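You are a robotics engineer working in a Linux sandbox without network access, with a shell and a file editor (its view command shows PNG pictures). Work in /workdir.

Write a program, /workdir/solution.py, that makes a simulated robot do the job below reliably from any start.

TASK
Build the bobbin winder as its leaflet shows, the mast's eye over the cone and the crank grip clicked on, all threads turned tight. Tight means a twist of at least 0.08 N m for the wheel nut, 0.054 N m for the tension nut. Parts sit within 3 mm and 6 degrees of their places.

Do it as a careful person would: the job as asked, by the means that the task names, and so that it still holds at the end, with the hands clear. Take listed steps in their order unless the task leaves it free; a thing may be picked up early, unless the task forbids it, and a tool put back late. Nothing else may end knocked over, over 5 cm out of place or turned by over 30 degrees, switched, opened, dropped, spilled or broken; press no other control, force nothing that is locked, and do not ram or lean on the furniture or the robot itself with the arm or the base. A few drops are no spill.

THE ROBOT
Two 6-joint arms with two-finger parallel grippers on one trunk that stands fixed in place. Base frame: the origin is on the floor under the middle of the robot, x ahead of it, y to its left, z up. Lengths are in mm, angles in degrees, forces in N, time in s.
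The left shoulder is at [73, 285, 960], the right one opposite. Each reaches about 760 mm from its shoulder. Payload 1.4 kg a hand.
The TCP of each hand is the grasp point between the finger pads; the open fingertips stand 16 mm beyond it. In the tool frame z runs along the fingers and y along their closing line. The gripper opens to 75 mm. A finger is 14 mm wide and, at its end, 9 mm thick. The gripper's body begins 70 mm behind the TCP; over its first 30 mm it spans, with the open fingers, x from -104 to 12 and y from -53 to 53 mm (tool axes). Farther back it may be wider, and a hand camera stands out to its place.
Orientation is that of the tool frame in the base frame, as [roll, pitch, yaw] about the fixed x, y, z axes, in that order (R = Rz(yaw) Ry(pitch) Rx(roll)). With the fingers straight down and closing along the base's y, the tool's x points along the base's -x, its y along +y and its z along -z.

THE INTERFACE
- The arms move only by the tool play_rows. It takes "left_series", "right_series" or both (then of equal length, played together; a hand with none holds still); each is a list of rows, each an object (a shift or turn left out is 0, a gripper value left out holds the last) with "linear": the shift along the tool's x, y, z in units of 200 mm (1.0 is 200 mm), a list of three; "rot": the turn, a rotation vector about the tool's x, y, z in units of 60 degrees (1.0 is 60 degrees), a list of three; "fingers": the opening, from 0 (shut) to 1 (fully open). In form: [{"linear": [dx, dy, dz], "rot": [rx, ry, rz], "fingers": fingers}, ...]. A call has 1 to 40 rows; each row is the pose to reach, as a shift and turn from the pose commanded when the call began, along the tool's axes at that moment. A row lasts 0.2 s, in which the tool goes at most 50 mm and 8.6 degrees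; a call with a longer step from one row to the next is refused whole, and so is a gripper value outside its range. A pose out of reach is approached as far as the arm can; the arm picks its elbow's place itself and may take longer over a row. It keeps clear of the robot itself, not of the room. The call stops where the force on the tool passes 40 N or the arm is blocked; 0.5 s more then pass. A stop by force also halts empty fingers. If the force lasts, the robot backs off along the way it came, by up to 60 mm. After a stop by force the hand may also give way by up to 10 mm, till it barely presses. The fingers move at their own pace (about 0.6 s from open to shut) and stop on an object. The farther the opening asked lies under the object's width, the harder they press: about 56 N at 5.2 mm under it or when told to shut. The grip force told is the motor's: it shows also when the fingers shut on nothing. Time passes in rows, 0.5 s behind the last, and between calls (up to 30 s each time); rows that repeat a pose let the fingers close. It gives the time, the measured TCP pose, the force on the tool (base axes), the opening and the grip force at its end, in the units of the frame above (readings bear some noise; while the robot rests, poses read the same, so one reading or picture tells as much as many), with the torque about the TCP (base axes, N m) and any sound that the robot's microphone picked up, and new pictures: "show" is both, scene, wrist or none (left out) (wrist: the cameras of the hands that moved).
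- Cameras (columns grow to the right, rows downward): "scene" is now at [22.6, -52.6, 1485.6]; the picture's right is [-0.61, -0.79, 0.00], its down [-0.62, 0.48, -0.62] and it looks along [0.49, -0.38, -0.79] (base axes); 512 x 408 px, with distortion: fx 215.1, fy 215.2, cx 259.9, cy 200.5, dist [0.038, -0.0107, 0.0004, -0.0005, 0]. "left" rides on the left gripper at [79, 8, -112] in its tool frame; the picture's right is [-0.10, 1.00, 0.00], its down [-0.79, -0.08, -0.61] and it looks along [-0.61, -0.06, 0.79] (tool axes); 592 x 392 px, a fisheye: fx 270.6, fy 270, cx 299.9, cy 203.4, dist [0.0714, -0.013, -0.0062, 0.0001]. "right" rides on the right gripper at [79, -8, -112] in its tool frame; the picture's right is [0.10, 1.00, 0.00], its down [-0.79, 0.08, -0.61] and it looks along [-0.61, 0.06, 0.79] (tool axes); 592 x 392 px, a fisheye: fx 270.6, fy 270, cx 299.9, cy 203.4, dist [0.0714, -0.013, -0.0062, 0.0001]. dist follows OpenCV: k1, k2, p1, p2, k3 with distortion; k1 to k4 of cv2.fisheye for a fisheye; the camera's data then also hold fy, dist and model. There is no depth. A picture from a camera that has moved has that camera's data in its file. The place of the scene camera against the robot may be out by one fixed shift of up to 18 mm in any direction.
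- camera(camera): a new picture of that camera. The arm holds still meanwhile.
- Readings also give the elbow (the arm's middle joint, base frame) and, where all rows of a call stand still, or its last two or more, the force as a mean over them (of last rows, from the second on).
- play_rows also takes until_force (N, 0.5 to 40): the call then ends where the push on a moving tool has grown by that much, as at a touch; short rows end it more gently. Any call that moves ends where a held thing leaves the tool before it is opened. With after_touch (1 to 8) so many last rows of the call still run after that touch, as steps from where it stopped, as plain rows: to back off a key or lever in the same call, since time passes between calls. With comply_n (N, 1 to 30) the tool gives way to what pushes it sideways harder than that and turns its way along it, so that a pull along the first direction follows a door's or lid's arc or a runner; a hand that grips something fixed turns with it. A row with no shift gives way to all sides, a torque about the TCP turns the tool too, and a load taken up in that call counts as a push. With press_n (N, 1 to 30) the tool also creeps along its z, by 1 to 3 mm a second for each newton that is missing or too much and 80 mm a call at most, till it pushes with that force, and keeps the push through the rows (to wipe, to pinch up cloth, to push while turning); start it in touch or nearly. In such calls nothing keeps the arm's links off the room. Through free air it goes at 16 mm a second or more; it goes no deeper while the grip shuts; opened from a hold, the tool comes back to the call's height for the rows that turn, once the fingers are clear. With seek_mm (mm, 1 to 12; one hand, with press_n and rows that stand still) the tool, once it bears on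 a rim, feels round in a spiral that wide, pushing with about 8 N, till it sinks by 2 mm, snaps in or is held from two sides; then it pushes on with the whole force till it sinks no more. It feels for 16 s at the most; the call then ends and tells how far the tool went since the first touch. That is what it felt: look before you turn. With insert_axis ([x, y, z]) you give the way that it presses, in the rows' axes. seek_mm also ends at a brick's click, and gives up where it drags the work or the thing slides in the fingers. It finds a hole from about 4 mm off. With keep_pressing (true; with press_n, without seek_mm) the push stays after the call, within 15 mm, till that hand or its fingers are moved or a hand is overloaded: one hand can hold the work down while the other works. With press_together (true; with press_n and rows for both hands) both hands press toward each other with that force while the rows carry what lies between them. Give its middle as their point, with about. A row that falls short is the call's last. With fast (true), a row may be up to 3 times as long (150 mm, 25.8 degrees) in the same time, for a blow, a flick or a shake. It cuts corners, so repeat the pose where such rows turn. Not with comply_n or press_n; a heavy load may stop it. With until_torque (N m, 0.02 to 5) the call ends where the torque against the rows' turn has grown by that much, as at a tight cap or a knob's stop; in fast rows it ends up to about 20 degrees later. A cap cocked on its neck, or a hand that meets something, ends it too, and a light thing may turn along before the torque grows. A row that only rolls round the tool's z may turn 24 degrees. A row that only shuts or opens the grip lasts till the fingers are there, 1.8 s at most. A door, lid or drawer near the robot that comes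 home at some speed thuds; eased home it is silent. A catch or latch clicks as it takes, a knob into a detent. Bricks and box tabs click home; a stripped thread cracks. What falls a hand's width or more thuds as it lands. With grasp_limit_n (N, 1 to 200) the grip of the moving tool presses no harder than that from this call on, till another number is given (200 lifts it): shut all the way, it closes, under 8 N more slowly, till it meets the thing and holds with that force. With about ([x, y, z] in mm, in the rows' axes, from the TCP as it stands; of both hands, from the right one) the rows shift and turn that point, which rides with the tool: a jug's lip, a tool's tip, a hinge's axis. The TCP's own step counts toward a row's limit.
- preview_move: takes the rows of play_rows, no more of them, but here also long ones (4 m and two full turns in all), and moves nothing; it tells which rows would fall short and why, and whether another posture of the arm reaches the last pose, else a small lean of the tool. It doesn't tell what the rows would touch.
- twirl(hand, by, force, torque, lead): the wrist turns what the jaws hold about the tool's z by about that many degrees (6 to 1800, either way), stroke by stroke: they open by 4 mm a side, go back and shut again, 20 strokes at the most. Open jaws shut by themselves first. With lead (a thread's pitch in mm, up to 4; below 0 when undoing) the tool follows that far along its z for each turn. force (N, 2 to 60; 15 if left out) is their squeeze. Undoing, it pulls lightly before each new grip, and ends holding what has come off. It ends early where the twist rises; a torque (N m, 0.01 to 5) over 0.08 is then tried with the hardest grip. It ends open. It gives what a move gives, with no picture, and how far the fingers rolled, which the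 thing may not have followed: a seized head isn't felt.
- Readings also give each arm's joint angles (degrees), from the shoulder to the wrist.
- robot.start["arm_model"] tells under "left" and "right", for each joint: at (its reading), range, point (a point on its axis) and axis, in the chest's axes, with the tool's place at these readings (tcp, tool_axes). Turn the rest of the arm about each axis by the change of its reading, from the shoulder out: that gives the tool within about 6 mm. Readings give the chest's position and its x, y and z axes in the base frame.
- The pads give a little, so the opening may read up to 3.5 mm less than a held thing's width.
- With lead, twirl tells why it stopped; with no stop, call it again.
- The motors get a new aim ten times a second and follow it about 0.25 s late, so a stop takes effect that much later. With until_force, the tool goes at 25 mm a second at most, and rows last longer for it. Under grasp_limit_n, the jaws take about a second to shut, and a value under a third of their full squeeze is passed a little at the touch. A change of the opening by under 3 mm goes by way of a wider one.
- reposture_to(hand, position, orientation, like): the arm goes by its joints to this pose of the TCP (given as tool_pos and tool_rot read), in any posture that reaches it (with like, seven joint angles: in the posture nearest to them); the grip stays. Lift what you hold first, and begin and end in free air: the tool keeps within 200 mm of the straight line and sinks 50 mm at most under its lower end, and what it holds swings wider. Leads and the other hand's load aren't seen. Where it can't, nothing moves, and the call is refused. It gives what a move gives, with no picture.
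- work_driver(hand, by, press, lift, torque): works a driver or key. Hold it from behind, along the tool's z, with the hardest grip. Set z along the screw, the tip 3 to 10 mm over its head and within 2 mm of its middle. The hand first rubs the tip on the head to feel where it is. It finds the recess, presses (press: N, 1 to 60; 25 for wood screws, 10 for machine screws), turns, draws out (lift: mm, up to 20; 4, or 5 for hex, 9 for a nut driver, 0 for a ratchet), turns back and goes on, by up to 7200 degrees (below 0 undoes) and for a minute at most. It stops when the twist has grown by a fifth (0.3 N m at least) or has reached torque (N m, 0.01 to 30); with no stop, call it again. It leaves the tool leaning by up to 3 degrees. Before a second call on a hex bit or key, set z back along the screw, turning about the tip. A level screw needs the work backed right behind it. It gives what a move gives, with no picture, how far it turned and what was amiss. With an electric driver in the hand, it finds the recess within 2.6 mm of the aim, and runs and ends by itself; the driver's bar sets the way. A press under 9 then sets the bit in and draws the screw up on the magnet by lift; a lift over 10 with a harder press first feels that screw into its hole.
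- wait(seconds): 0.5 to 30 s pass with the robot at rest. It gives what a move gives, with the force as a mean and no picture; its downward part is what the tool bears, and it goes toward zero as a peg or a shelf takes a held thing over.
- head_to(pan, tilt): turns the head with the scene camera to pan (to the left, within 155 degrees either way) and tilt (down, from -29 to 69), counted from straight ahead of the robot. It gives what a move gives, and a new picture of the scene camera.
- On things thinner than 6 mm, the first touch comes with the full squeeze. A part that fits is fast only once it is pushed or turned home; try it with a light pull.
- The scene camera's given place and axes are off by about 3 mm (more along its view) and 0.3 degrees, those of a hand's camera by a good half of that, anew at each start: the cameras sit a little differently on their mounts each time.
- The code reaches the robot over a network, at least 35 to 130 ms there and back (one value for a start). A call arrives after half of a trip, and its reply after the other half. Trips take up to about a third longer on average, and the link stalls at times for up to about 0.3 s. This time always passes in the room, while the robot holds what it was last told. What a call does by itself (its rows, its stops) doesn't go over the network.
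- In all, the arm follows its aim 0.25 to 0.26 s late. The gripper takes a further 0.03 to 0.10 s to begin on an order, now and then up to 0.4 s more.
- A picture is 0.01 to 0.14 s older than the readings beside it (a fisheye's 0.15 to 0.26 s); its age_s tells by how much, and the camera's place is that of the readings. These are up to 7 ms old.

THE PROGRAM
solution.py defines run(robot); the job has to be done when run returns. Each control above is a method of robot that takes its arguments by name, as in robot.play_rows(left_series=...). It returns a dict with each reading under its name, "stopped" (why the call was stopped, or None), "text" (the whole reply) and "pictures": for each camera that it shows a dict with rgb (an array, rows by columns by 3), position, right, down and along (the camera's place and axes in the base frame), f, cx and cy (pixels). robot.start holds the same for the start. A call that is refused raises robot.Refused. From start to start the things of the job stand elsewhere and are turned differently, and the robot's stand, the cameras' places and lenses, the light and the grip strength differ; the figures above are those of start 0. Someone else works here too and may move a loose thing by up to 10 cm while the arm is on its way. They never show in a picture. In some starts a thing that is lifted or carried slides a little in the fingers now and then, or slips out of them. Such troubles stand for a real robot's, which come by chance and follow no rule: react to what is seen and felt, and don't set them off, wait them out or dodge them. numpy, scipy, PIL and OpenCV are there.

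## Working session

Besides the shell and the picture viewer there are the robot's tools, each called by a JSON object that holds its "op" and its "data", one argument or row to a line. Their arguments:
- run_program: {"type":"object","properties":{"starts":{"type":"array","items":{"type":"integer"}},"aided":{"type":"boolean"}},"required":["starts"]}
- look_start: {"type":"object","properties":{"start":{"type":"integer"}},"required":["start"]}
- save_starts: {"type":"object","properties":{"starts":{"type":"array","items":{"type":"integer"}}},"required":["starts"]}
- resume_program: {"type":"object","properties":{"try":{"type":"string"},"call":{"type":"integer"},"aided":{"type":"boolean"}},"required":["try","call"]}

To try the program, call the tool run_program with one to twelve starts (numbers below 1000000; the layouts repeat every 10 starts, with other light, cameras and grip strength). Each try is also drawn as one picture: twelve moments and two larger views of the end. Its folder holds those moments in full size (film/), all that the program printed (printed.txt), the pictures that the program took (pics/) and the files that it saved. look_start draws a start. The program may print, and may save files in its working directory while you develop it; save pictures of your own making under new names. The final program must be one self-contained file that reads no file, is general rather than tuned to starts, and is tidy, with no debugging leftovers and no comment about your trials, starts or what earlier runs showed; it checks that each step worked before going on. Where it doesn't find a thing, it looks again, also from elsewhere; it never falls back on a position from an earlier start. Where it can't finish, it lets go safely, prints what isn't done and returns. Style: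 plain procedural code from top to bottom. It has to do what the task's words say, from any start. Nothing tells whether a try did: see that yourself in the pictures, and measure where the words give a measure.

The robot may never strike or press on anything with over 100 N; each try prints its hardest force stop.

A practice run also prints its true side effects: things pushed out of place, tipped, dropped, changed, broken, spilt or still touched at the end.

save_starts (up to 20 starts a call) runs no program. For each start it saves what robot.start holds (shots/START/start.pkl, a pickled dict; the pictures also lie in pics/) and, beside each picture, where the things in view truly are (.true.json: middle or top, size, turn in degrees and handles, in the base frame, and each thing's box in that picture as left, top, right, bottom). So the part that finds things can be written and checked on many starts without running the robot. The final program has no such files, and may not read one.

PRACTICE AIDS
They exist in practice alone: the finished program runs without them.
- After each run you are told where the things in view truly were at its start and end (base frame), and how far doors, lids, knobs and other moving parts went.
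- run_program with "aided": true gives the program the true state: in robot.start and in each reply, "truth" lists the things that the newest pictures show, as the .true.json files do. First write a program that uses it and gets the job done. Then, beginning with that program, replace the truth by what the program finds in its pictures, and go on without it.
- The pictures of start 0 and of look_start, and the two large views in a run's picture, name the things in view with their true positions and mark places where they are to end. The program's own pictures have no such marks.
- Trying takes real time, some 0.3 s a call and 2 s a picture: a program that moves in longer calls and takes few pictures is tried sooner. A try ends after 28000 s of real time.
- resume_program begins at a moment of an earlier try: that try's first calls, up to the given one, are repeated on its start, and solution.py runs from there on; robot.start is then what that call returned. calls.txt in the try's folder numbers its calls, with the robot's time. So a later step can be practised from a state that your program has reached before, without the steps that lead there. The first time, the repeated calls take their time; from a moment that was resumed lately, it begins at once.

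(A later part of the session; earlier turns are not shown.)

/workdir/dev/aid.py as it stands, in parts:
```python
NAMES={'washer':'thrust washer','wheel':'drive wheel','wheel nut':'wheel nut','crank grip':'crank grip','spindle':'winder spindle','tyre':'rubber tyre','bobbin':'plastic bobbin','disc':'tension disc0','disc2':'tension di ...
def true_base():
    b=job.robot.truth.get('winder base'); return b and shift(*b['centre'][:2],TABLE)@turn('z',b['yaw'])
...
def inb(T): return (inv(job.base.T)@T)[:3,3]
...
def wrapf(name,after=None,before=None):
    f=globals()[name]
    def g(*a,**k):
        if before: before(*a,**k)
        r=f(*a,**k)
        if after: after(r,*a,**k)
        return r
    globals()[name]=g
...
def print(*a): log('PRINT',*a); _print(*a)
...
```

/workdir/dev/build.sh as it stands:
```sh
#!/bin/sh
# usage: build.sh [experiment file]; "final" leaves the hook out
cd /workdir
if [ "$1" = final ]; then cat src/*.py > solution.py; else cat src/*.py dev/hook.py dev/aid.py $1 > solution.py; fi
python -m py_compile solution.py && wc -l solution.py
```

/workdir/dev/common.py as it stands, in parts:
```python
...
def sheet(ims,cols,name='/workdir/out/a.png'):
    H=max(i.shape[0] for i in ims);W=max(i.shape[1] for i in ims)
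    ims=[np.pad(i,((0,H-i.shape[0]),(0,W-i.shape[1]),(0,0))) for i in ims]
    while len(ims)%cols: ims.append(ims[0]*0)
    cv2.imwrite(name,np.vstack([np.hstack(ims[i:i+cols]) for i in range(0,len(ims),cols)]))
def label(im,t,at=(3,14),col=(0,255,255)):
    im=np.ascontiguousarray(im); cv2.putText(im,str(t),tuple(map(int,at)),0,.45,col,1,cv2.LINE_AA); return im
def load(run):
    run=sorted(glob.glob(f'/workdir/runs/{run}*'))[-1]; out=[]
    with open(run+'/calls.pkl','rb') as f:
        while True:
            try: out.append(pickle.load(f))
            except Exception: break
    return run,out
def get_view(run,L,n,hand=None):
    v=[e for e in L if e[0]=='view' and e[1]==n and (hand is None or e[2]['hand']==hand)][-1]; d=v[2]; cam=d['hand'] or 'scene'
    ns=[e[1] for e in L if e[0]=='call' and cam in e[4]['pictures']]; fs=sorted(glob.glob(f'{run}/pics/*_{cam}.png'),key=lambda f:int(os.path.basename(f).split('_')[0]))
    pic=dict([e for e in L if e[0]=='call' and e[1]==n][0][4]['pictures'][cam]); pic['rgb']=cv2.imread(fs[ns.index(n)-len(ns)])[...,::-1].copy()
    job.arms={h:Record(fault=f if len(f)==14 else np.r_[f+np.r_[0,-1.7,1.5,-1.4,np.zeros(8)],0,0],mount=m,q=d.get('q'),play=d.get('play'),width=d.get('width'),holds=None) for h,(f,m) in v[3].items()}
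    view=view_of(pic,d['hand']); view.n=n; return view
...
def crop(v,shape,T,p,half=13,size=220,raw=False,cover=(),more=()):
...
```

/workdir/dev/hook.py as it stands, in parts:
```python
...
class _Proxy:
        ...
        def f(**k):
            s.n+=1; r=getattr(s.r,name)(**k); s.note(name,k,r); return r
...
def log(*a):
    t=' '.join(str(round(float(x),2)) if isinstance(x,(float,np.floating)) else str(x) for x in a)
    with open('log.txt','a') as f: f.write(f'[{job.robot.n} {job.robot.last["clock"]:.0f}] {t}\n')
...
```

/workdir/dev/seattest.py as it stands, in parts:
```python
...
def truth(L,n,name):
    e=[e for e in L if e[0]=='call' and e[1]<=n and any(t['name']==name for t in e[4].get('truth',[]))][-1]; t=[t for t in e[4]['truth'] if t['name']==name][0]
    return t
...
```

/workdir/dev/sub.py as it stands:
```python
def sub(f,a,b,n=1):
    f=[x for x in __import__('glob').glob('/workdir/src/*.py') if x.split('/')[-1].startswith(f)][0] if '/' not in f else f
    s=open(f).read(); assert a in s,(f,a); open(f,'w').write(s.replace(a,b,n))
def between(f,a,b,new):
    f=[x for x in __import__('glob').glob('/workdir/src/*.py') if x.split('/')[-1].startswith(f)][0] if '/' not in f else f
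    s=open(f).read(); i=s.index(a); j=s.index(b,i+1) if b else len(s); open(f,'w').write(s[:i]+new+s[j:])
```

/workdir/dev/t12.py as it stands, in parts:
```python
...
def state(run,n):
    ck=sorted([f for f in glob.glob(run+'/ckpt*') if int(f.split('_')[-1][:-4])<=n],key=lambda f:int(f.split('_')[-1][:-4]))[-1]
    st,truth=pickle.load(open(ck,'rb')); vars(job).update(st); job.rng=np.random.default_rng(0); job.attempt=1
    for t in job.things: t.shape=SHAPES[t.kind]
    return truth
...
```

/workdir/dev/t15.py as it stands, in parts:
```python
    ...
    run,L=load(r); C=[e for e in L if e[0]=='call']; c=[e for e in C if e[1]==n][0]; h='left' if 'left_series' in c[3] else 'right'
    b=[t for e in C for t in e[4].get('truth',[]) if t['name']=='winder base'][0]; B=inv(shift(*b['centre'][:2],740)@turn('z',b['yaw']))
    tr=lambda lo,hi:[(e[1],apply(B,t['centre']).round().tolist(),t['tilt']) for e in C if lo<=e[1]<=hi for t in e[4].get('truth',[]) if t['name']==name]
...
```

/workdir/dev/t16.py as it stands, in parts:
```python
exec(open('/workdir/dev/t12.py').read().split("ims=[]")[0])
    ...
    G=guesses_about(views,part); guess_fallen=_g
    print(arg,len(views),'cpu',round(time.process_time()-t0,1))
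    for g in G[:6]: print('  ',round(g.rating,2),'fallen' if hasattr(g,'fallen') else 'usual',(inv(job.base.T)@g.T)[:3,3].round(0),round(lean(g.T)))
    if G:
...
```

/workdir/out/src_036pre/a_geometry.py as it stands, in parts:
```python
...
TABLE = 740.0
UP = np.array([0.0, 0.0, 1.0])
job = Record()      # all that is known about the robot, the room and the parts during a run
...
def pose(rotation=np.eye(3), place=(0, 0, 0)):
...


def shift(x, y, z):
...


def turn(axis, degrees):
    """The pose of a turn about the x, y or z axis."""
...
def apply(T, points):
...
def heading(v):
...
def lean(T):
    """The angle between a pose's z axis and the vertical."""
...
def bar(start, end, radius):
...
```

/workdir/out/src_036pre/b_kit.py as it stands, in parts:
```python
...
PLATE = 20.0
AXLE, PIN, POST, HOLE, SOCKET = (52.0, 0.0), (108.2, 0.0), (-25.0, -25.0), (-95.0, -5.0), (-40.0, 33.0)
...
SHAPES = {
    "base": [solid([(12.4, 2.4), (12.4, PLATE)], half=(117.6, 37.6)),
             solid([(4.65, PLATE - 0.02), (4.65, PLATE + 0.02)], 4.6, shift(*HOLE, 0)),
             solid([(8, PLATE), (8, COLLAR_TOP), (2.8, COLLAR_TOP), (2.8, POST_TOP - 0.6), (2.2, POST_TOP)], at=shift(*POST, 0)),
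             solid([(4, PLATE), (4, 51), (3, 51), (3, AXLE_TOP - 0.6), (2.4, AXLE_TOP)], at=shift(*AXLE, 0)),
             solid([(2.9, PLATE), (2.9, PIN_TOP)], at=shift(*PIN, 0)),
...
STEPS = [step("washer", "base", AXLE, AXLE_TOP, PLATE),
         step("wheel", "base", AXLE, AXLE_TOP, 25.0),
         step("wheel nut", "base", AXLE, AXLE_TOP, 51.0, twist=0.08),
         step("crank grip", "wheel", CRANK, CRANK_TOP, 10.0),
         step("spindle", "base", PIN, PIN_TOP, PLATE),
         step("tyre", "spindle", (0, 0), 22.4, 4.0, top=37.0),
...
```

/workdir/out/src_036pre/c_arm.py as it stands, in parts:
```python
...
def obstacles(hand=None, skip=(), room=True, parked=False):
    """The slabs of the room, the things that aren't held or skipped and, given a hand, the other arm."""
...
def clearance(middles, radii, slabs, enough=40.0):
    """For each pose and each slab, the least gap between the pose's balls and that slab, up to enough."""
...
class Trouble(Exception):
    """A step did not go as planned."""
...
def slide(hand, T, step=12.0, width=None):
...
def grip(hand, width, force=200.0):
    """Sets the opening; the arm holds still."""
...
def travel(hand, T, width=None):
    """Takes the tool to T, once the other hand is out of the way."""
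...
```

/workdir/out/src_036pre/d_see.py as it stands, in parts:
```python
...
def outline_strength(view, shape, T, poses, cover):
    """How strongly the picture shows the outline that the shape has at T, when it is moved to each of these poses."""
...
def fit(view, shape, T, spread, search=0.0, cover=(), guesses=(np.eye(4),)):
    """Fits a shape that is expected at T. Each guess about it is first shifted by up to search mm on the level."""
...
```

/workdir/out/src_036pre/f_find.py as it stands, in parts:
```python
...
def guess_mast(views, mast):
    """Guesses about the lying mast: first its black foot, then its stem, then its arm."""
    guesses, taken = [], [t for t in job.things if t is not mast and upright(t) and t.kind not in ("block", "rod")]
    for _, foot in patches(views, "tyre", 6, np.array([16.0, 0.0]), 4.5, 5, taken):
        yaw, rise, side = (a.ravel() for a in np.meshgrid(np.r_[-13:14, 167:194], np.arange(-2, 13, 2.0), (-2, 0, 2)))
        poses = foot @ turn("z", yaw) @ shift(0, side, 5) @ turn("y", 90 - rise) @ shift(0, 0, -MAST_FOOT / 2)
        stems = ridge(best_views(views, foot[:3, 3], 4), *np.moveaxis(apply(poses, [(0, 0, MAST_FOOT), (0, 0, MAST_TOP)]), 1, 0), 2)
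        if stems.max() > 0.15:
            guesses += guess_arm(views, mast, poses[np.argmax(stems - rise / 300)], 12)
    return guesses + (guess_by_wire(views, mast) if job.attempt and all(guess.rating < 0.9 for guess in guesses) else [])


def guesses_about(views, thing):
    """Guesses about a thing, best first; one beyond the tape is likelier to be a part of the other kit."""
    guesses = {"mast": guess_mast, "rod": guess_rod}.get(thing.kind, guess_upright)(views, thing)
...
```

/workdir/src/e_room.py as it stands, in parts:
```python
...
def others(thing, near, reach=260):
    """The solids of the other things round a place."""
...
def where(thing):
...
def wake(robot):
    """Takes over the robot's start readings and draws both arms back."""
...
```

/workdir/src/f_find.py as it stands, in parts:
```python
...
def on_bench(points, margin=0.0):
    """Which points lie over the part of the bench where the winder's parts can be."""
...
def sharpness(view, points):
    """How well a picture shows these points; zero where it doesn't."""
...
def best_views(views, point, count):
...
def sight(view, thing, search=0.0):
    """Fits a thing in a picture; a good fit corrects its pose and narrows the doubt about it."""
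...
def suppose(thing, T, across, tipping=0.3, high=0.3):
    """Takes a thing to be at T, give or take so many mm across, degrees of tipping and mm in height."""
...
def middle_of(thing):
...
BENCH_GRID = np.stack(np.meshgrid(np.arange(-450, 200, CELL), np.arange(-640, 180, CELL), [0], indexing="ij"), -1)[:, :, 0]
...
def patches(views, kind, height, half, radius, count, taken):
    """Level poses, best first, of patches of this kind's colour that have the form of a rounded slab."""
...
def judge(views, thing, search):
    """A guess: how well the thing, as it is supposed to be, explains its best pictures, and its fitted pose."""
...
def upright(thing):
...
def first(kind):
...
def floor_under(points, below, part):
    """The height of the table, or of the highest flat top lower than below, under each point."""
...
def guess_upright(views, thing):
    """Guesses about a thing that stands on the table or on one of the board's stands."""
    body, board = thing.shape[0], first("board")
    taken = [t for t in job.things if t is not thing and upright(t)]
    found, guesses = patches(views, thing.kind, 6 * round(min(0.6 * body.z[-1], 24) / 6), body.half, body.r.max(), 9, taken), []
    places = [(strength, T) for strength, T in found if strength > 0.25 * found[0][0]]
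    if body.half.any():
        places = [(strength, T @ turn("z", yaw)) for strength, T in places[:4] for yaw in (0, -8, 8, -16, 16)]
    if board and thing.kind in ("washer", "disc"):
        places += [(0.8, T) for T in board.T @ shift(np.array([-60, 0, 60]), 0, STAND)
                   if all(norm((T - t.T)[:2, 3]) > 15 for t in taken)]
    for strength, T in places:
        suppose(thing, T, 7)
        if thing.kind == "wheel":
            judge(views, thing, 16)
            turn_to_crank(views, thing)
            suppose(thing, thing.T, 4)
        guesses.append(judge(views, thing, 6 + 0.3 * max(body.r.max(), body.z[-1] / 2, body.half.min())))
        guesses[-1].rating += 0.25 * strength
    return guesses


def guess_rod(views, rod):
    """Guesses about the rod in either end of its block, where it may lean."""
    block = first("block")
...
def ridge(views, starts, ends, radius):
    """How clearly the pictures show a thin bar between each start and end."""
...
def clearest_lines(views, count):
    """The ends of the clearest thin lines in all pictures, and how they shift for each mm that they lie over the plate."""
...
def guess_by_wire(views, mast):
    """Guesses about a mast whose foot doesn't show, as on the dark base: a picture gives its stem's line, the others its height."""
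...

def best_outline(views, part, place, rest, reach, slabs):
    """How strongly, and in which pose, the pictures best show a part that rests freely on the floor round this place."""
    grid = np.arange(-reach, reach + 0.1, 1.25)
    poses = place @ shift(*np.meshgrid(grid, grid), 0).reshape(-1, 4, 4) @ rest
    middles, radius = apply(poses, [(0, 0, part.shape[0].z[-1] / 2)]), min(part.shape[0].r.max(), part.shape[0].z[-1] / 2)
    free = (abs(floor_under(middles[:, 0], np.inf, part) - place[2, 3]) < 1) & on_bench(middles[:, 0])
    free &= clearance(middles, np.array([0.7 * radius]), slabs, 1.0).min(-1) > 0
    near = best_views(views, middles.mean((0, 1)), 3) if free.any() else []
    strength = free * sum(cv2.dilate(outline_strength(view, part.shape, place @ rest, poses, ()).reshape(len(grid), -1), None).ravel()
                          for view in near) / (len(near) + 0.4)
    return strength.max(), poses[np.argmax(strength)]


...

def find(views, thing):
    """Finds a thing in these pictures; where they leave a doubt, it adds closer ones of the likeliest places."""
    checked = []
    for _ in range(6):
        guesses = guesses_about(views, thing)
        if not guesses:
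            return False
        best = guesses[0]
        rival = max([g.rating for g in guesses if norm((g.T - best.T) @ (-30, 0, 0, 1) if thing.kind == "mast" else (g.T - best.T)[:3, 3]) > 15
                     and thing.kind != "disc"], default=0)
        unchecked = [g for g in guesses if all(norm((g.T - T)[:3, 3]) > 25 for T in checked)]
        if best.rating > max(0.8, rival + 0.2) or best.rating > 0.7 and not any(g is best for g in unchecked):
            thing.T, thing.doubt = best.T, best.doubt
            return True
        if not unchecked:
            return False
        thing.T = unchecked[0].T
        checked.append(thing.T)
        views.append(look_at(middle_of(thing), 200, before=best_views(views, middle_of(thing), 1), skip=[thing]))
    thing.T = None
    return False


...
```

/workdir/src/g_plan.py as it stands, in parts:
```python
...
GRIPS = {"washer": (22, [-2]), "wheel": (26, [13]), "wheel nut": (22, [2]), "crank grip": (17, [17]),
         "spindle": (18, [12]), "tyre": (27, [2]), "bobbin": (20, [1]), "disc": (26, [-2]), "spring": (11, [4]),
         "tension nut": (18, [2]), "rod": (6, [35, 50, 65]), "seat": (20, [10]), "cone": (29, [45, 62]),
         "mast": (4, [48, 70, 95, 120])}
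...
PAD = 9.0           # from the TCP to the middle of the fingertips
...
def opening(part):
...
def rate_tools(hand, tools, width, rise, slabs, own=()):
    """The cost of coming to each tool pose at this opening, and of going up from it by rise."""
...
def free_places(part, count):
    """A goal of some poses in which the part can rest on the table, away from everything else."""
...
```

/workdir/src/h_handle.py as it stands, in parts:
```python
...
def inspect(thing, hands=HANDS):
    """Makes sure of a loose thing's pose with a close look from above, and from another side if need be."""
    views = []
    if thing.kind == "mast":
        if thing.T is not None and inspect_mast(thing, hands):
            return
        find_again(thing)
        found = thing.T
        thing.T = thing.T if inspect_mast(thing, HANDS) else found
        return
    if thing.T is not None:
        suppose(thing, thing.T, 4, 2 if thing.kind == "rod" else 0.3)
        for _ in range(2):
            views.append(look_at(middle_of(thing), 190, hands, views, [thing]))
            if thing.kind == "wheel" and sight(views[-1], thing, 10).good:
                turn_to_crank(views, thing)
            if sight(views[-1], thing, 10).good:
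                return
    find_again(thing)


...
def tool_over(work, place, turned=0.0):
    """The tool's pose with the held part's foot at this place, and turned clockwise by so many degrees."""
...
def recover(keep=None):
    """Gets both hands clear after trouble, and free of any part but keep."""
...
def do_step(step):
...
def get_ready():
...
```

View /workdir/out/a.png

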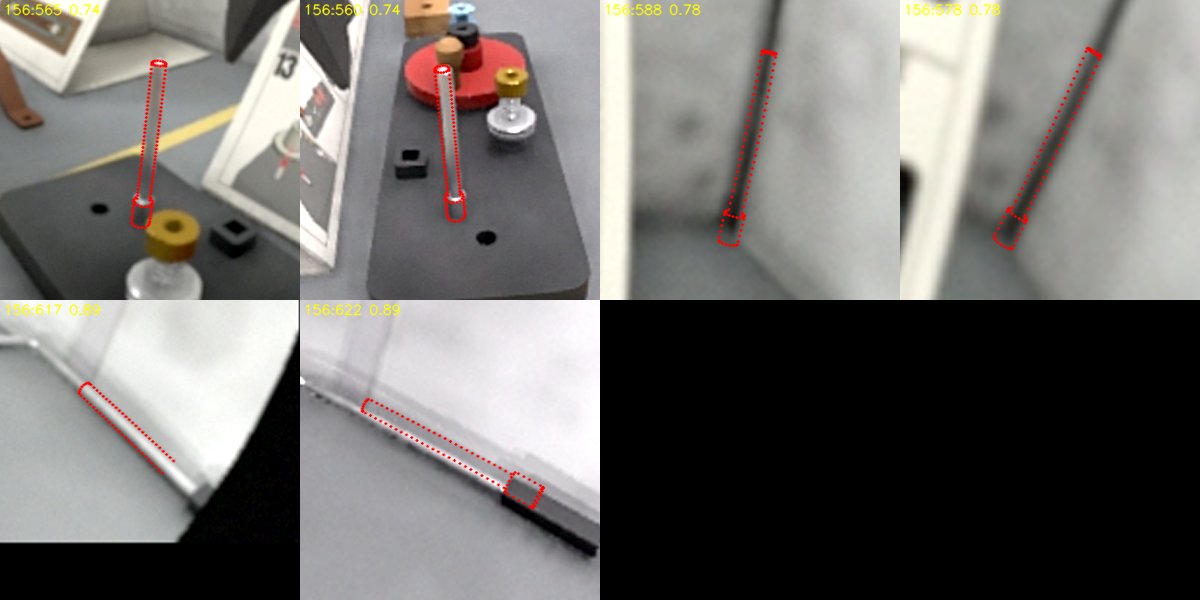

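```bash
cd /workdir && python - <<'E'
exec(open('dev/sub.py').read())
between('f','def best_outline','def find(views','''def goes_on(views, rod, T):
    """From 0 to 1, how far the line that is taken for the rod goes on beyond one of its ends, as a seam or a wire would."""
    piece, poses = [bar((0, 0, 0), 30 * UP, 3)], T @ shift(0, 0, np.array([-34, 90, 35]))
    before, after, own = sum(outline_strength(view, piece, poses[2], poses, ()) for view in views) + np.full(3, 1e-3)
    return min(max(before, after) / own, 1)


def best_outline(views, part, place, rest, reach, slabs):
    """How strongly, and in which pose, the pictures best show a part that rests freely on the floor round this place."""
    grid, body = np.arange(-reach, reach + 0.1, 1.25), part.shape[0]
    poses = place @ shift(*np.meshgrid(grid, grid), 0).reshape(-1, 4, 4) @ rest
    middles = apply(poses, [body.z[-1] / 2 * UP])
    free = (abs(floor_under(middles[:, 0], np.inf, part) - place[2, 3]) < 1) & on_bench(middles[:, 0], 8)
    free &= clearance(middles, np.array([0.7 * min(body.r.max(), body.z[-1] / 2)]), slabs, 1.0).min(-1) > 0
    near = best_views(views, middles.mean((0, 1)), 2) if free.any() else []
    strength = free * sum(cv2.dilate(outline_strength(view, part.shape, place @ rest, poses, ()).reshape(len(grid), -1), None).ravel()
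                          for view in near) / (len(near) + 0.4)
    best = poses[np.argmax(strength)]
    return strength.max() * (1 - 0.6 * (part.kind == "rod") * goes_on(near, part, best)), best


def fallen_poses(views, part):
    """The likeliest poses of a part that has fallen: it may stand on top of other things, or lie on its side."""
    body, points, slabs = part.shape[0], apply(job.bench, BENCH_GRID[::4, ::4]), obstacles(skip=[part], room=False)
    floors, radius, side = floor_under(points, np.inf, part), np.median(body.r), on_its_side(part)
    seen = on_bench(points) & (np.max([sharpness(view, points) for view in views], 0) > 0.15)
    tiles = np.dstack([40 * np.round(points[..., :2] / 40), floors])[seen & ((floors > TABLE) | (part.kind == "rod"))]
    starts = [(shift(*tile), np.eye(4), 20) for tile in np.unique(tiles, axis=0)]
    for floor in (0, PLATE) if body.z[-1] > body.r.max() else ():
        if part.kind == "rod":
            lines = [ends + up * (floor + radius - PLATE) - radius * UP for ends, up in clearest_lines(views, 24)]
            starts += [(shift(*(a + b) / 2) @ turn("z", heading(b - a) + yaw), side, 20) for a, b in lines for yaw in (0, 180)]
        else:
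            taken = [t for t in job.things if t is not part and upright(t) and (t is not job.base or not floor)]
            found = patches(views, part.kind, floor + 6 * round(radius / 6), np.array([max(body.z[-1] / 2 - radius, 0), 0]), radius, 3, taken)
            starts += [(T @ shift(0, 0, floor) @ turn("z", yaw), side, 10) for _, T in found for yaw in range(0, 360, 10)]
    found = sorted((best_outline(views, part, *start, slabs) for start in starts), key=lambda best: -best[0])
    return [T for strength, T in found[:10] if strength]


def guess_at(views, part, T):
    suppose(part, T, 2)
    guess = judge(views, part, 3)
    if part.kind == "rod":
        guess.rating += 0.2 - 0.5 * goes_on(best_views(views, middle_of(part), 3), part, guess.T)
    return guess


def guesses_about(views, thing, leads=()):
    """Guesses about a thing, also at the poses in leads, best first; one beyond the tape is likelier to be a part of the other kit."""
    guesses = {"mast": guess_mast, "rod": guess_rod}.get(thing.kind, guess_upright)(views, thing)
    guesses += [guess_at(views, thing, T) for T in leads]
    thing.T = None
    return sorted(guesses, key=lambda guess: np.clip((inv(job.bench) @ guess.T)[1, 3] / 400, 0, 0.2) - guess.rating)


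''')
sub('f','''12)
    return guesses


def on_its_side''','''12)
    return guesses + (guess_by_wire(views, mast) if job.attempt and all(guess.rating < 0.9 for guess in guesses) else [])


def on_its_side''')
sub('f','''    checked = []
    for _ in range(6):
        guesses = guesses_about(views, thing)
''','''    checked, leads = [], []
    if job.attempt and thing.kind in GRIPS and thing.kind != "mast" and all(g.rating < 0.9 for g in guesses_about(views, thing)):
        leads = fallen_poses(views, thing)
    for _ in range(6):
        guesses = guesses_about(views, thing, leads)
''')
sub('f','def goes_on(views, rod, T):','def goes_on(views, T):')
sub('f','goes_on(near, part, best)','goes_on(near, best)')
sub('f','3), part, guess.T)','3), guess.T)')
s=open('dev/t16.py').read()
i=s.index('    t0=time'); j=s.index('    print(arg')
s=s[:i]+'''    t0=time.process_time(); leads=fallen_poses(views,part); t1=time.process_time(); G=guesses_about(views,part,leads); print('search',round(t1-t0,1))
'''+s[j:]
s=s.replace("'fallen' if hasattr(g,'fallen') else 'usual',","")
open('dev/t16.py','w').write(s)
E
python dev/t16.py 035_start156:rod:555:560 035_start156:rod:555:568 035_start156:rod:555:600 035_start156:rod:600:622
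```

```text
search 11.8
035_start156:rod:555:560 2 cpu 12.9
   0.6 [-131.   38.   25.] 91
   0.53 [236.   8.   5.] 91
   0.52 [-47. -34.  20.] 0
   0.49 [-134.  -46.    5.] 91
   0.48 [195.  35.   6.] 9
   0.44 [245.  38.   6.] 9
search 17.4
035_start156:rod:555:568 3 cpu 18.7
   0.64 [-78.   9.  20.] 0
   0.53 [236.   8.   5.] 91
   0.48 [-39. -27.  20.] 0
   0.48 [195.  35.   6.] 9
   0.44 [-131.   38.   25.] 91
   0.44 [245.  38.   6.] 9
search 45.6
035_start156:rod:555:600 10 cpu 47.1
   0.58 [180.  10.   5.] 91
   0.58 [268.  11.   5.] 91
   0.53 [428. -14.   5.] 91
   0.51 [ 380. -182.   -0.] 0
   0.46 [ 383. -181.    0.] 0
   0.45 [-101.   -9.   25.] 91
search 29.7
035_start156:rod:600:622 6 cpu 31.0
   0.58 [372.  66.   5.] 91
   0.5 [-18. -36.  20.] 0
   0.5 [ 389. -178.    0.] 0
   0.48 [245.  38.   6.] 2
   0.47 [195.  35.   6.] 2
   0.45 [ 56. -12.  35.] 0
```

```bash
cd /workdir && python - <<'E'
exec(open('dev/sub.py').read())
between('f','def goes_on','def best_outline','''def goes_on(views, T):
    """From 0 to 1, how far the line that is taken for the rod goes on beyond one of its ends, as a seam or a wire would."""
    starts, ends = apply(T, np.array([[-30, 88, 15], [-3, 115, 85]])[..., None] * UP)
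    shares = [max(before, after) / (own + 0.05) for before, after, own in (ridge([view], starts, ends, 3) for view in views)]
    return min(shares + [1])


''')
E
cat > dev/t17.py <<'E'
exec(open('/workdir/dev/t12.py').read().split("ims=[]")[0])
ims=[]
run,L=load('035_start156'); state(run,555)
views=[get_view(run,L,e[1]) for e in L if e[0]=='view' and 555<=e[1]<=600 and e[2]['hand']]; part=first('rod'); part.T=None
T=job.base.T@shift(-78,8,20); slabs=obstacles(skip=[part],room=False)
for v in views:
    s,B=best_outline([v],part,shift(*T[:3,3]),np.eye(4),5,slabs); f=fit(v,part.shape,B,(.3,.3,.3,2,2,.3),0,others(part,T[:3,3]))
    print(v.n,round(float(sharpness(v,apply(T,42*UP))),2),round(s*1.4,3),(inv(job.base.T)@B)[:3,3].round(1),round(goes_on([v],B),2),round(f.score,2),f.count)
    if sharpness(v,apply(T,42*UP))>0: ims.append(label(crop(v,part.shape,B,(0,0,42),70,300),v.n))
sheet(ims,4)
E
python dev/t17.py; python dev/t16.py 035_start156:rod:555:560 035_start156:rod:555:568 035_start156:rod:555:600 035_start156:rod:600:622; python dev/t17.py >/dev/null
```

```text
557 0.55 0.028 [-78.5   3.5  20. ] 1 0.56 120
560 0.56 0.061 [-73.4   5.7  20. ] 0.49 0.39 120
565 0.65 0.055 [-79.    8.8  20. ] 0.31 0.46 119
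570 0.98 0.031 [-76.9   5.4  20. ] 1 0.39 127
573 0.0 0.0 [-77.4   1.   20. ] 0.0 0.0 0
578 0.0 0.0 [-77.4   1.   20. ] 0.0 0.0 0
583 0.0 0.0 [-77.4   1.   20. ] 0.0 0.0 0
588 0.17 0.038 [-76.1   6.4  20. ] 0.83 0.47 73
593 0.58 0.075 [-76.7   3.7  20. ] 0.38 0.41 118
598 0.17 0.072 [-76.7   3.7  20. ] 0.17 0.65 96
search 11.8
035_start156:rod:555:560 2 cpu 12.7
   0.93 [-76.   8.  20.] 0
   0.81 [236.   8.   5.] 91
   0.72 [48.  4. 35.] 0
   0.71 [-134.  -46.    5.] 91
   0.62 [-134.  -44.    5.] 91
   0.56 [ 94. -22.  25.] 91
search 16.5
035_start156:rod:555:568 3 cpu 17.6
   0.9 [-78.   9.  20.] 0
   0.85 [-109.  -54.   25.] 91
   0.84 [-20. -54.  25.] 91
   0.81 [236.   8.   5.] 91
   0.74 [48.  4. 35.] 0
   0.6 [-134.  -46.    5.] 91
search 45.0
035_start156:rod:555:600 10 cpu 46.1
   0.85 [-78.   8.  20.] 0
   0.82 [-27. -54.  25.] 91
   0.77 [428. -14.   5.] 91
   0.71 [436. -98.   5.] 91
   0.64 [95.  5. 35.] 0
   0.62 [95.  3. 35.] 0
search 27.4
035_start156:rod:600:622 6 cpu 28.3
   0.93 [ 461. -198.    5.] 91
   0.72 [430. 294.   5.] 91
   0.68 [355. 235.   5.] 91
   0.65 [ 389. -178.    0.] 0
   0.57 [ 372. -202.   -0.] 0
   0.51 [-18. -36.  20.] 0
```

View /workdir/out/a.png

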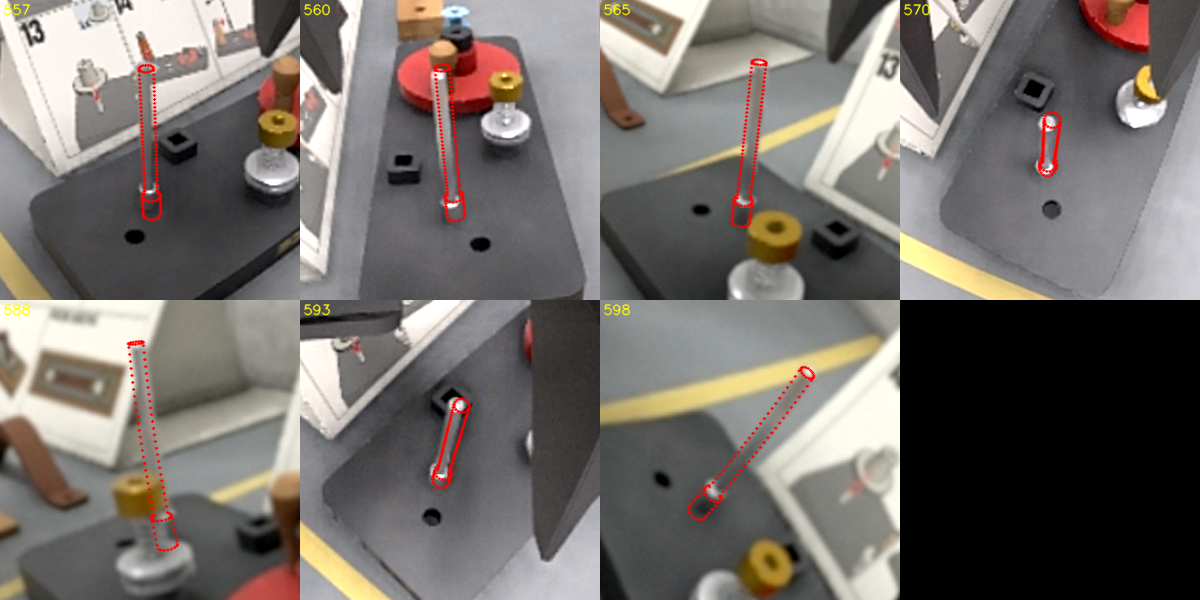

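```bash
cd /workdir && python - <<'E'
exec(open('dev/sub.py').read())
between('f','def goes_on','def best_outline','''def rate_rod(views, T):
    """How clearly the pictures show a thin bar at T that ends where the rod does, unlike an edge, a seam or the mast's wire."""
    before, after, own = ridge(views, *apply(T, np.array([[-30, 88, 15], [-3, 115, 85]])[..., None] * UP), 3)
    return own - max(before, after)


''')
sub('f','''strength.max() * (1 - 0.6 * (part.kind == "rod") * goes_on(near, best)), best''','''strength.max() * (0.4 + rate_rod(near, best) if part.kind == "rod" else 1), best''')
sub('f','''0.2 - 0.5 * goes_on(best_views(views, middle_of(part), 3), guess.T)''','''0.7 * rate_rod(best_views(views, middle_of(part), 3), guess.T) - 0.1''')
sub('f','in found[:10] if strength]','in found[:10] if strength > 0]')
sub('dev/t17.py','goes_on([v],B)','rate_rod([v],B)')
E
python dev/t17.py; python dev/t16.py 035_start156:rod:555:560 035_start156:rod:555:568 035_start156:rod:555:600 035_start156:rod:600:622
```

```text
557 0.55 0.008 [-78.5   3.5  20. ] -0.29 0.56 120
560 0.56 0.052 [-73.4   5.7  20. ] 0.19 0.39 120
565 0.65 0.047 [-79.    8.8  20. ] 0.31 0.46 119
570 0.98 -0.005 [-76.9   5.4  20. ] -0.46 0.39 127
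573 0.0 0.0 [-77.4   1.   20. ] 0.0 0.0 0
578 0.0 0.0 [-77.4   1.   20. ] 0.0 0.0 0
583 0.0 0.0 [-77.4   1.   20. ] 0.0 0.0 0
588 0.17 0.031 [-76.1   6.4  20. ] 0.01 0.47 73
593 0.58 0.061 [-76.7   3.7  20. ] 0.23 0.41 118
598 0.17 0.069 [-76.7   3.7  20. ] 0.46 0.65 96
search 11.0
035_start156:rod:555:560 2 cpu 12.0
   0.88 [236.   8.   5.] 91
   0.86 [-76.   8.  20.] 0
   0.76 [-134.   39.    5.] 91
   0.73 [-134.  -46.    5.] 91
   0.73 [-134.   44.    5.] 91
   0.7 [ 94. -22.  25.] 91
search 15.6
035_start156:rod:555:568 3 cpu 16.6
   0.88 [236.   8.   5.] 91
   0.86 [-78.   9.  20.] 0
   0.7 [ 94. -22.  25.] 91
   0.66 [ 44. -57.  25.] 91
   0.66 [-13.   4.  25.] 91
   0.51 [-134.  -46.    5.] 91
search 44.2
035_start156:rod:555:600 10 cpu 45.7
   0.87 [436. -98.   5.] 91
   0.87 [428. -14.   5.] 91
   0.78 [268.  11.   5.] 91
   0.76 [ 115. -227.    5.] 91
   0.75 [180.  10.   5.] 91
   0.67 [  16. -203.    5.] 91
search 27.4
035_start156:rod:600:622 6 cpu 28.3
   0.83 [   9. -336.    0.] 0
   0.62 [ 81. -37.  20.] 0
   0.6 [  94. -252.    0.] 0
   0.6 [ 60. -63.  25.] 91
   0.59 [ 389. -178.    0.] 0
   0.57 [-18. -36.  20.] 0
```

```bash
cd /workdir && python - <<'E'
exec(open('dev/sub.py').read())
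between('f','def best_outline','def fallen_poses','''def best_outline(views, part, place, rest, reach, slabs):
    """How strongly, and in which pose, the pictures best show a part that rests freely on the floor round this place."""
    grid, body = np.arange(-reach, reach + 0.1, 1.25), part.shape[0]
    places = place @ shift(*np.meshgrid(grid, grid), 0).reshape(-1, 4, 4)
    spots, room = places[:, :3, 3], np.array([6 + 0.7 * min(body.r.max(), body.z[-1] / 2)])
    free = (abs(floor_under(spots, np.inf, part) - spots[:, 2]) < 1) & on_bench(spots, 15)
    free &= clearance(spots[:, None] + (room + 2) * UP, room, slabs, 1.0).min(-1) > 0
    near = best_views(views, apply(place @ rest, body.z[-1] / 2 * UP), 2) if free.any() else []
    strength = free * sum(cv2.dilate(outline_strength(view, part.shape, place @ rest, places @ rest, ()).reshape(len(grid), -1), None).ravel()
                          for view in near) / (len(near) + 0.4)
    best = places[np.argmax(strength)] @ rest
    return strength.max() * (0.4 + rate_rod(near, best) if part.kind == "rod" else 1), best


''')
between('f','def guesses_about','def find(views','''def misses_at(thing, T):
    return sum(norm((missed - T)[:2, 3]) < 60 for missed in thing.missed)


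def guesses_about(views, thing, leads=()):
    """Guesses about a thing, also at the poses in leads, best first.

    One beyond the tape is likelier to be a part of the other kit, and one where the fingers have missed to be an illusion.
    """
    guesses = {"mast": guess_mast, "rod": guess_rod}.get(thing.kind, guess_upright)(views, thing)
    guesses += [guess_at(views, thing, T) for T in leads]
    thing.T = None
    return sorted(guesses, key=lambda g: np.clip((inv(job.bench) @ g.T)[1, 3] / 400, 0, 0.2) + 0.07 * misses_at(thing, g.T) - g.rating)


''')
sub('h','''    if thing.T is not None:
        suppose(thing, thing.T, 4, 2''','''    if thing.T is not None and misses_at(thing, thing.T) != 2:
        suppose(thing, thing.T, 4, 2''')
sub('h','''            if sight(views[-1], thing, 10).good:
                return
''','''            found = sight(views[-1], thing, 10)
            if found.good and found.score > 0.42 + 0.03 * job.attempt:
                return
''')
E
python dev/t16.py 035_start156:rod:555:560 035_start156:rod:555:568 035_start156:rod:555:600 035_start156:rod:600:622; python - <<'E'
exec(open('/workdir/dev/common.py').read())
for k in GRIPS:
    if k!='mast':
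        T=on_its_side(Record(shape=SHAPES[k])); print(k,T[:3,3].round(1),round(lean(T),1),SHAPES[k][0].z[-1]>SHAPES[k][0].r.max())
E
```

```text
search 10.5
035_start156:rod:555:560 2 cpu 11.4
   0.86 [-76.   8.  20.] 0
   0.7 [ 94. -22.  25.] 91
   0.67 [-47. -34.  20.] 0
   0.65 [-49.   9.  20.] 0
   0.64 [167.  21.  25.] 91
   0.63 [-36.  67.  -0.] 0
search 15.9
035_start156:rod:555:568 3 cpu 17.2
   0.86 [-78.   9.  20.] 0
   0.78 [-20. -54.  25.] 91
   0.7 [ 94. -22.  25.] 91
   0.64 [167.  21.  25.] 91
   0.54 [-16. -33.  25.] 91
   0.54 [-37.  51.  25.] 91
search 43.7
035_start156:rod:555:600 10 cpu 44.9
   0.89 [424. -12.   5.] 91
   0.75 [ 115. -228.    5.] 91
   0.75 [-27. -54.  25.] 91
   0.75 [433. -97.   5.] 91
   0.64 [-101.   -9.   25.] 91
   0.59 [  58. -298.    0.] 0
search 28.5
035_start156:rod:600:622 6 cpu 29.3
   0.68 [461.   9.   5.] 91
   0.6 [ 385. -174.   -0.] 0
   0.57 [-33.  48.  25.] 91
   0.55 [430. 294.   5.] 91
   0.54 [  30. -327.    0.] 0
   0.5 [  25. -327.    0.] 0
washer [-2.1  0.  11.7] 124.5 False
wheel [-10.7   0.   40. ] 124.5 False
wheel nut [-5.5  0.  10.9] 90.0 True
crank grip [-16.9   0.    5.8] 83.5 True
spindle [-18.2   0.   12.8] 100.5 True
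tyre [-4.5  0.  13.5] 90.0 False
bobbin [-6.   0.  10.1] 90.0 True
disc [-2.1  0.  13. ] 124.5 False
spring [-8.   0.   5.4] 90.0 True
tension nut [-5.   0.   8.7] 90.0 True
rod [-42.5   0.    4.6] 91.0 True
seat [-12.3   0.   21.7] 118.5 True
cone [-47.4   0.   20. ] 94.5 True
```

```bash
cd /workdir && python - <<'E'
exec(open('dev/sub.py').read())
sub('f','''    free = (abs(floor_under(spots, np.inf, part) - spots[:, 2]) < 1) & on_bench(spots, 15)
''','''    floors = floor_under(spots + 7 * turn("z", np.arange(0, 360, 90))[:, None, :3, 0], np.inf, part)
    free = np.all(abs(floors - spots[:, 2]) < 1, 0) & on_bench(spots, 15)
''')
E
cat > dev/x_drop.py <<'E'
PLANS={0:[(0,'mouth'),(4,'topple'),(5,'plate')],1:[(4,'mouth'),(5,'mouth'),(6,'mouth')],2:[(7,'mouth'),(8,'plate'),(9,'mouth')],
 3:[(11,'topple'),(12,'mouth'),(13,'topple')],4:[(11,'mouth'),(12,'plate'),(13,'mouth')],5:[(0,'plate'),(1,'mouth'),(3,'topple')],
 6:[(0,None),(1,None),(3,'mouth'),(2,'mouth')],7:[(7,None),(8,None),(9,'topple'),(10,'mouth')],8:[(11,'plate'),(4,'plate'),(6,'plate')],9:[(11,'mouth'),(13,'topple'),(4,'topple')]}
class Enough(Exception): pass
_put_on=put_on
def put_on(work):
    mode,job.mode=job.mode,None
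    if not mode: return _put_on(work)
    hand,part,step=work.hand,work.part,work.step; rng=job.rng
    if mode=='mouth':
        a=rng.uniform(0,360); r=rng.uniform(7,14); T=tool_over(work,apply(turn('z',a),(r,0,step.top-step.mouth+work.clear)))
    elif mode=='plate':
        spots=[(x,y) for x in range(-110,20,10) for y in range(-30,31,10) if min(norm(np.subtract((x,y),p)) for p in (POST,HOLE,SOCKET,AXLE))>part.shape[0].r.max()+19]
        x,y=spots[rng.integers(len(spots))]; T=shift(*(apply(job.base.T,(x,y,PLATE+18))-work.mouth[:3,3]))@tool_over(work,0*UP)
    else:
        places=free_places(Record(**{**vars(part),'kind':'spring'}),40); best=None
        for P in places.poses:
            for sg in (1,-1):
                G=inv(part.in_hand); Pt=shift(0,0,16+part.shape[0].r.max()*0.5)@P@G@shift(0,0,PAD)@turn('y',sg*42)@shift(0,0,-PAD)
                Pt=shift(0,0,TABLE+12+part.shape[0].r.max()*.6-(Pt@part.in_hand)[2,3])@Pt
                c=rate_tools(hand,Pt[None],opening(part)+20,30,obstacles(hand,[part],parked=True))[0]
                if best is None or c<best[0]: best=c,Pt
        T=best[1]
    travel(hand,T); was=where(part); grip(hand,min(75,GRIPS[part.kind][0]+30)); 
    slide(hand,shift(0,0,35)@T@shift(0,0,-45),12); grip(hand,0)
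    log('DROPPED',part.kind,mode,inb(was).round(0)); job.dropped=part
    raise Trouble('dropped')
def _lim(*a,**k):
    if job.robot.n>560: raise Enough()
wrapf('look_at',None,_lim); wrapf('fit_on',None,_lim)
def _tr(part):
    n=NAMES.get(part.kind,'').rstrip('0'); return [(apply(inv(true_base()),t['centre']).round().tolist(),t['tilt']) for t in job.robot.newest if t['name']==n]
wrapf('find',lambda r,views,th:job.attempt and log('  FOUND',r,th.kind,r and (inb(middle_of_T(th)).round(),round(lean(th.T))),'true',_tr(th)))
def middle_of_T(th): return pose(place=middle_of(th))
wrapf('guesses_about',lambda G,views,th,leads=():job.attempt and log('   guesses',len(views),len(leads),[(round(g.rating,2),inb(g.T).round().astype(int).tolist(),round(lean(g.T))) for g in G[:3]]))
def main(robot):
    wake(robot); get_ready()
    b=job.robot.truth['winder base']['centre']
    lay=min(LAYOUTS,key=lambda k:norm(np.subtract(LAYOUTS[k],b[:2])))
    try:
        for i,job.mode in PLANS[lay]:
            try: do_step(STEPS[i])
            except Trouble as t: log('GAVE UP',t); recover()
    except Enough: log('ENOUGH')
E
python - <<'E'
exec(open('/workdir/dev/common.py').read())
out={}
for s in range(150,160):
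    run,L=load(f'035_start{s}'); out[s%10]=[t['centre'][:2] for e in L if e[0]=='call' for t in e[4].get('truth',[]) if t['name']=='winder base'][0]
print(out); open('/workdir/dev/x_drop.py','a').write(f'LAYOUTS={out}\n')
E
dev/build.sh dev/x_drop.py
```

```text
{0: [572.0, -241.0], 1: [465.0, 166.0], 2: [544.0, 168.0], 3: [487.0, -197.0], 4: [552.0, 203.0], 5: [486.0, 178.0], 6: [432.0, 217.0], 7: [522.0, -210.0], 8: [523.0, 52.0], 9: [563.0, 168.0]}
2854 solution.py
```

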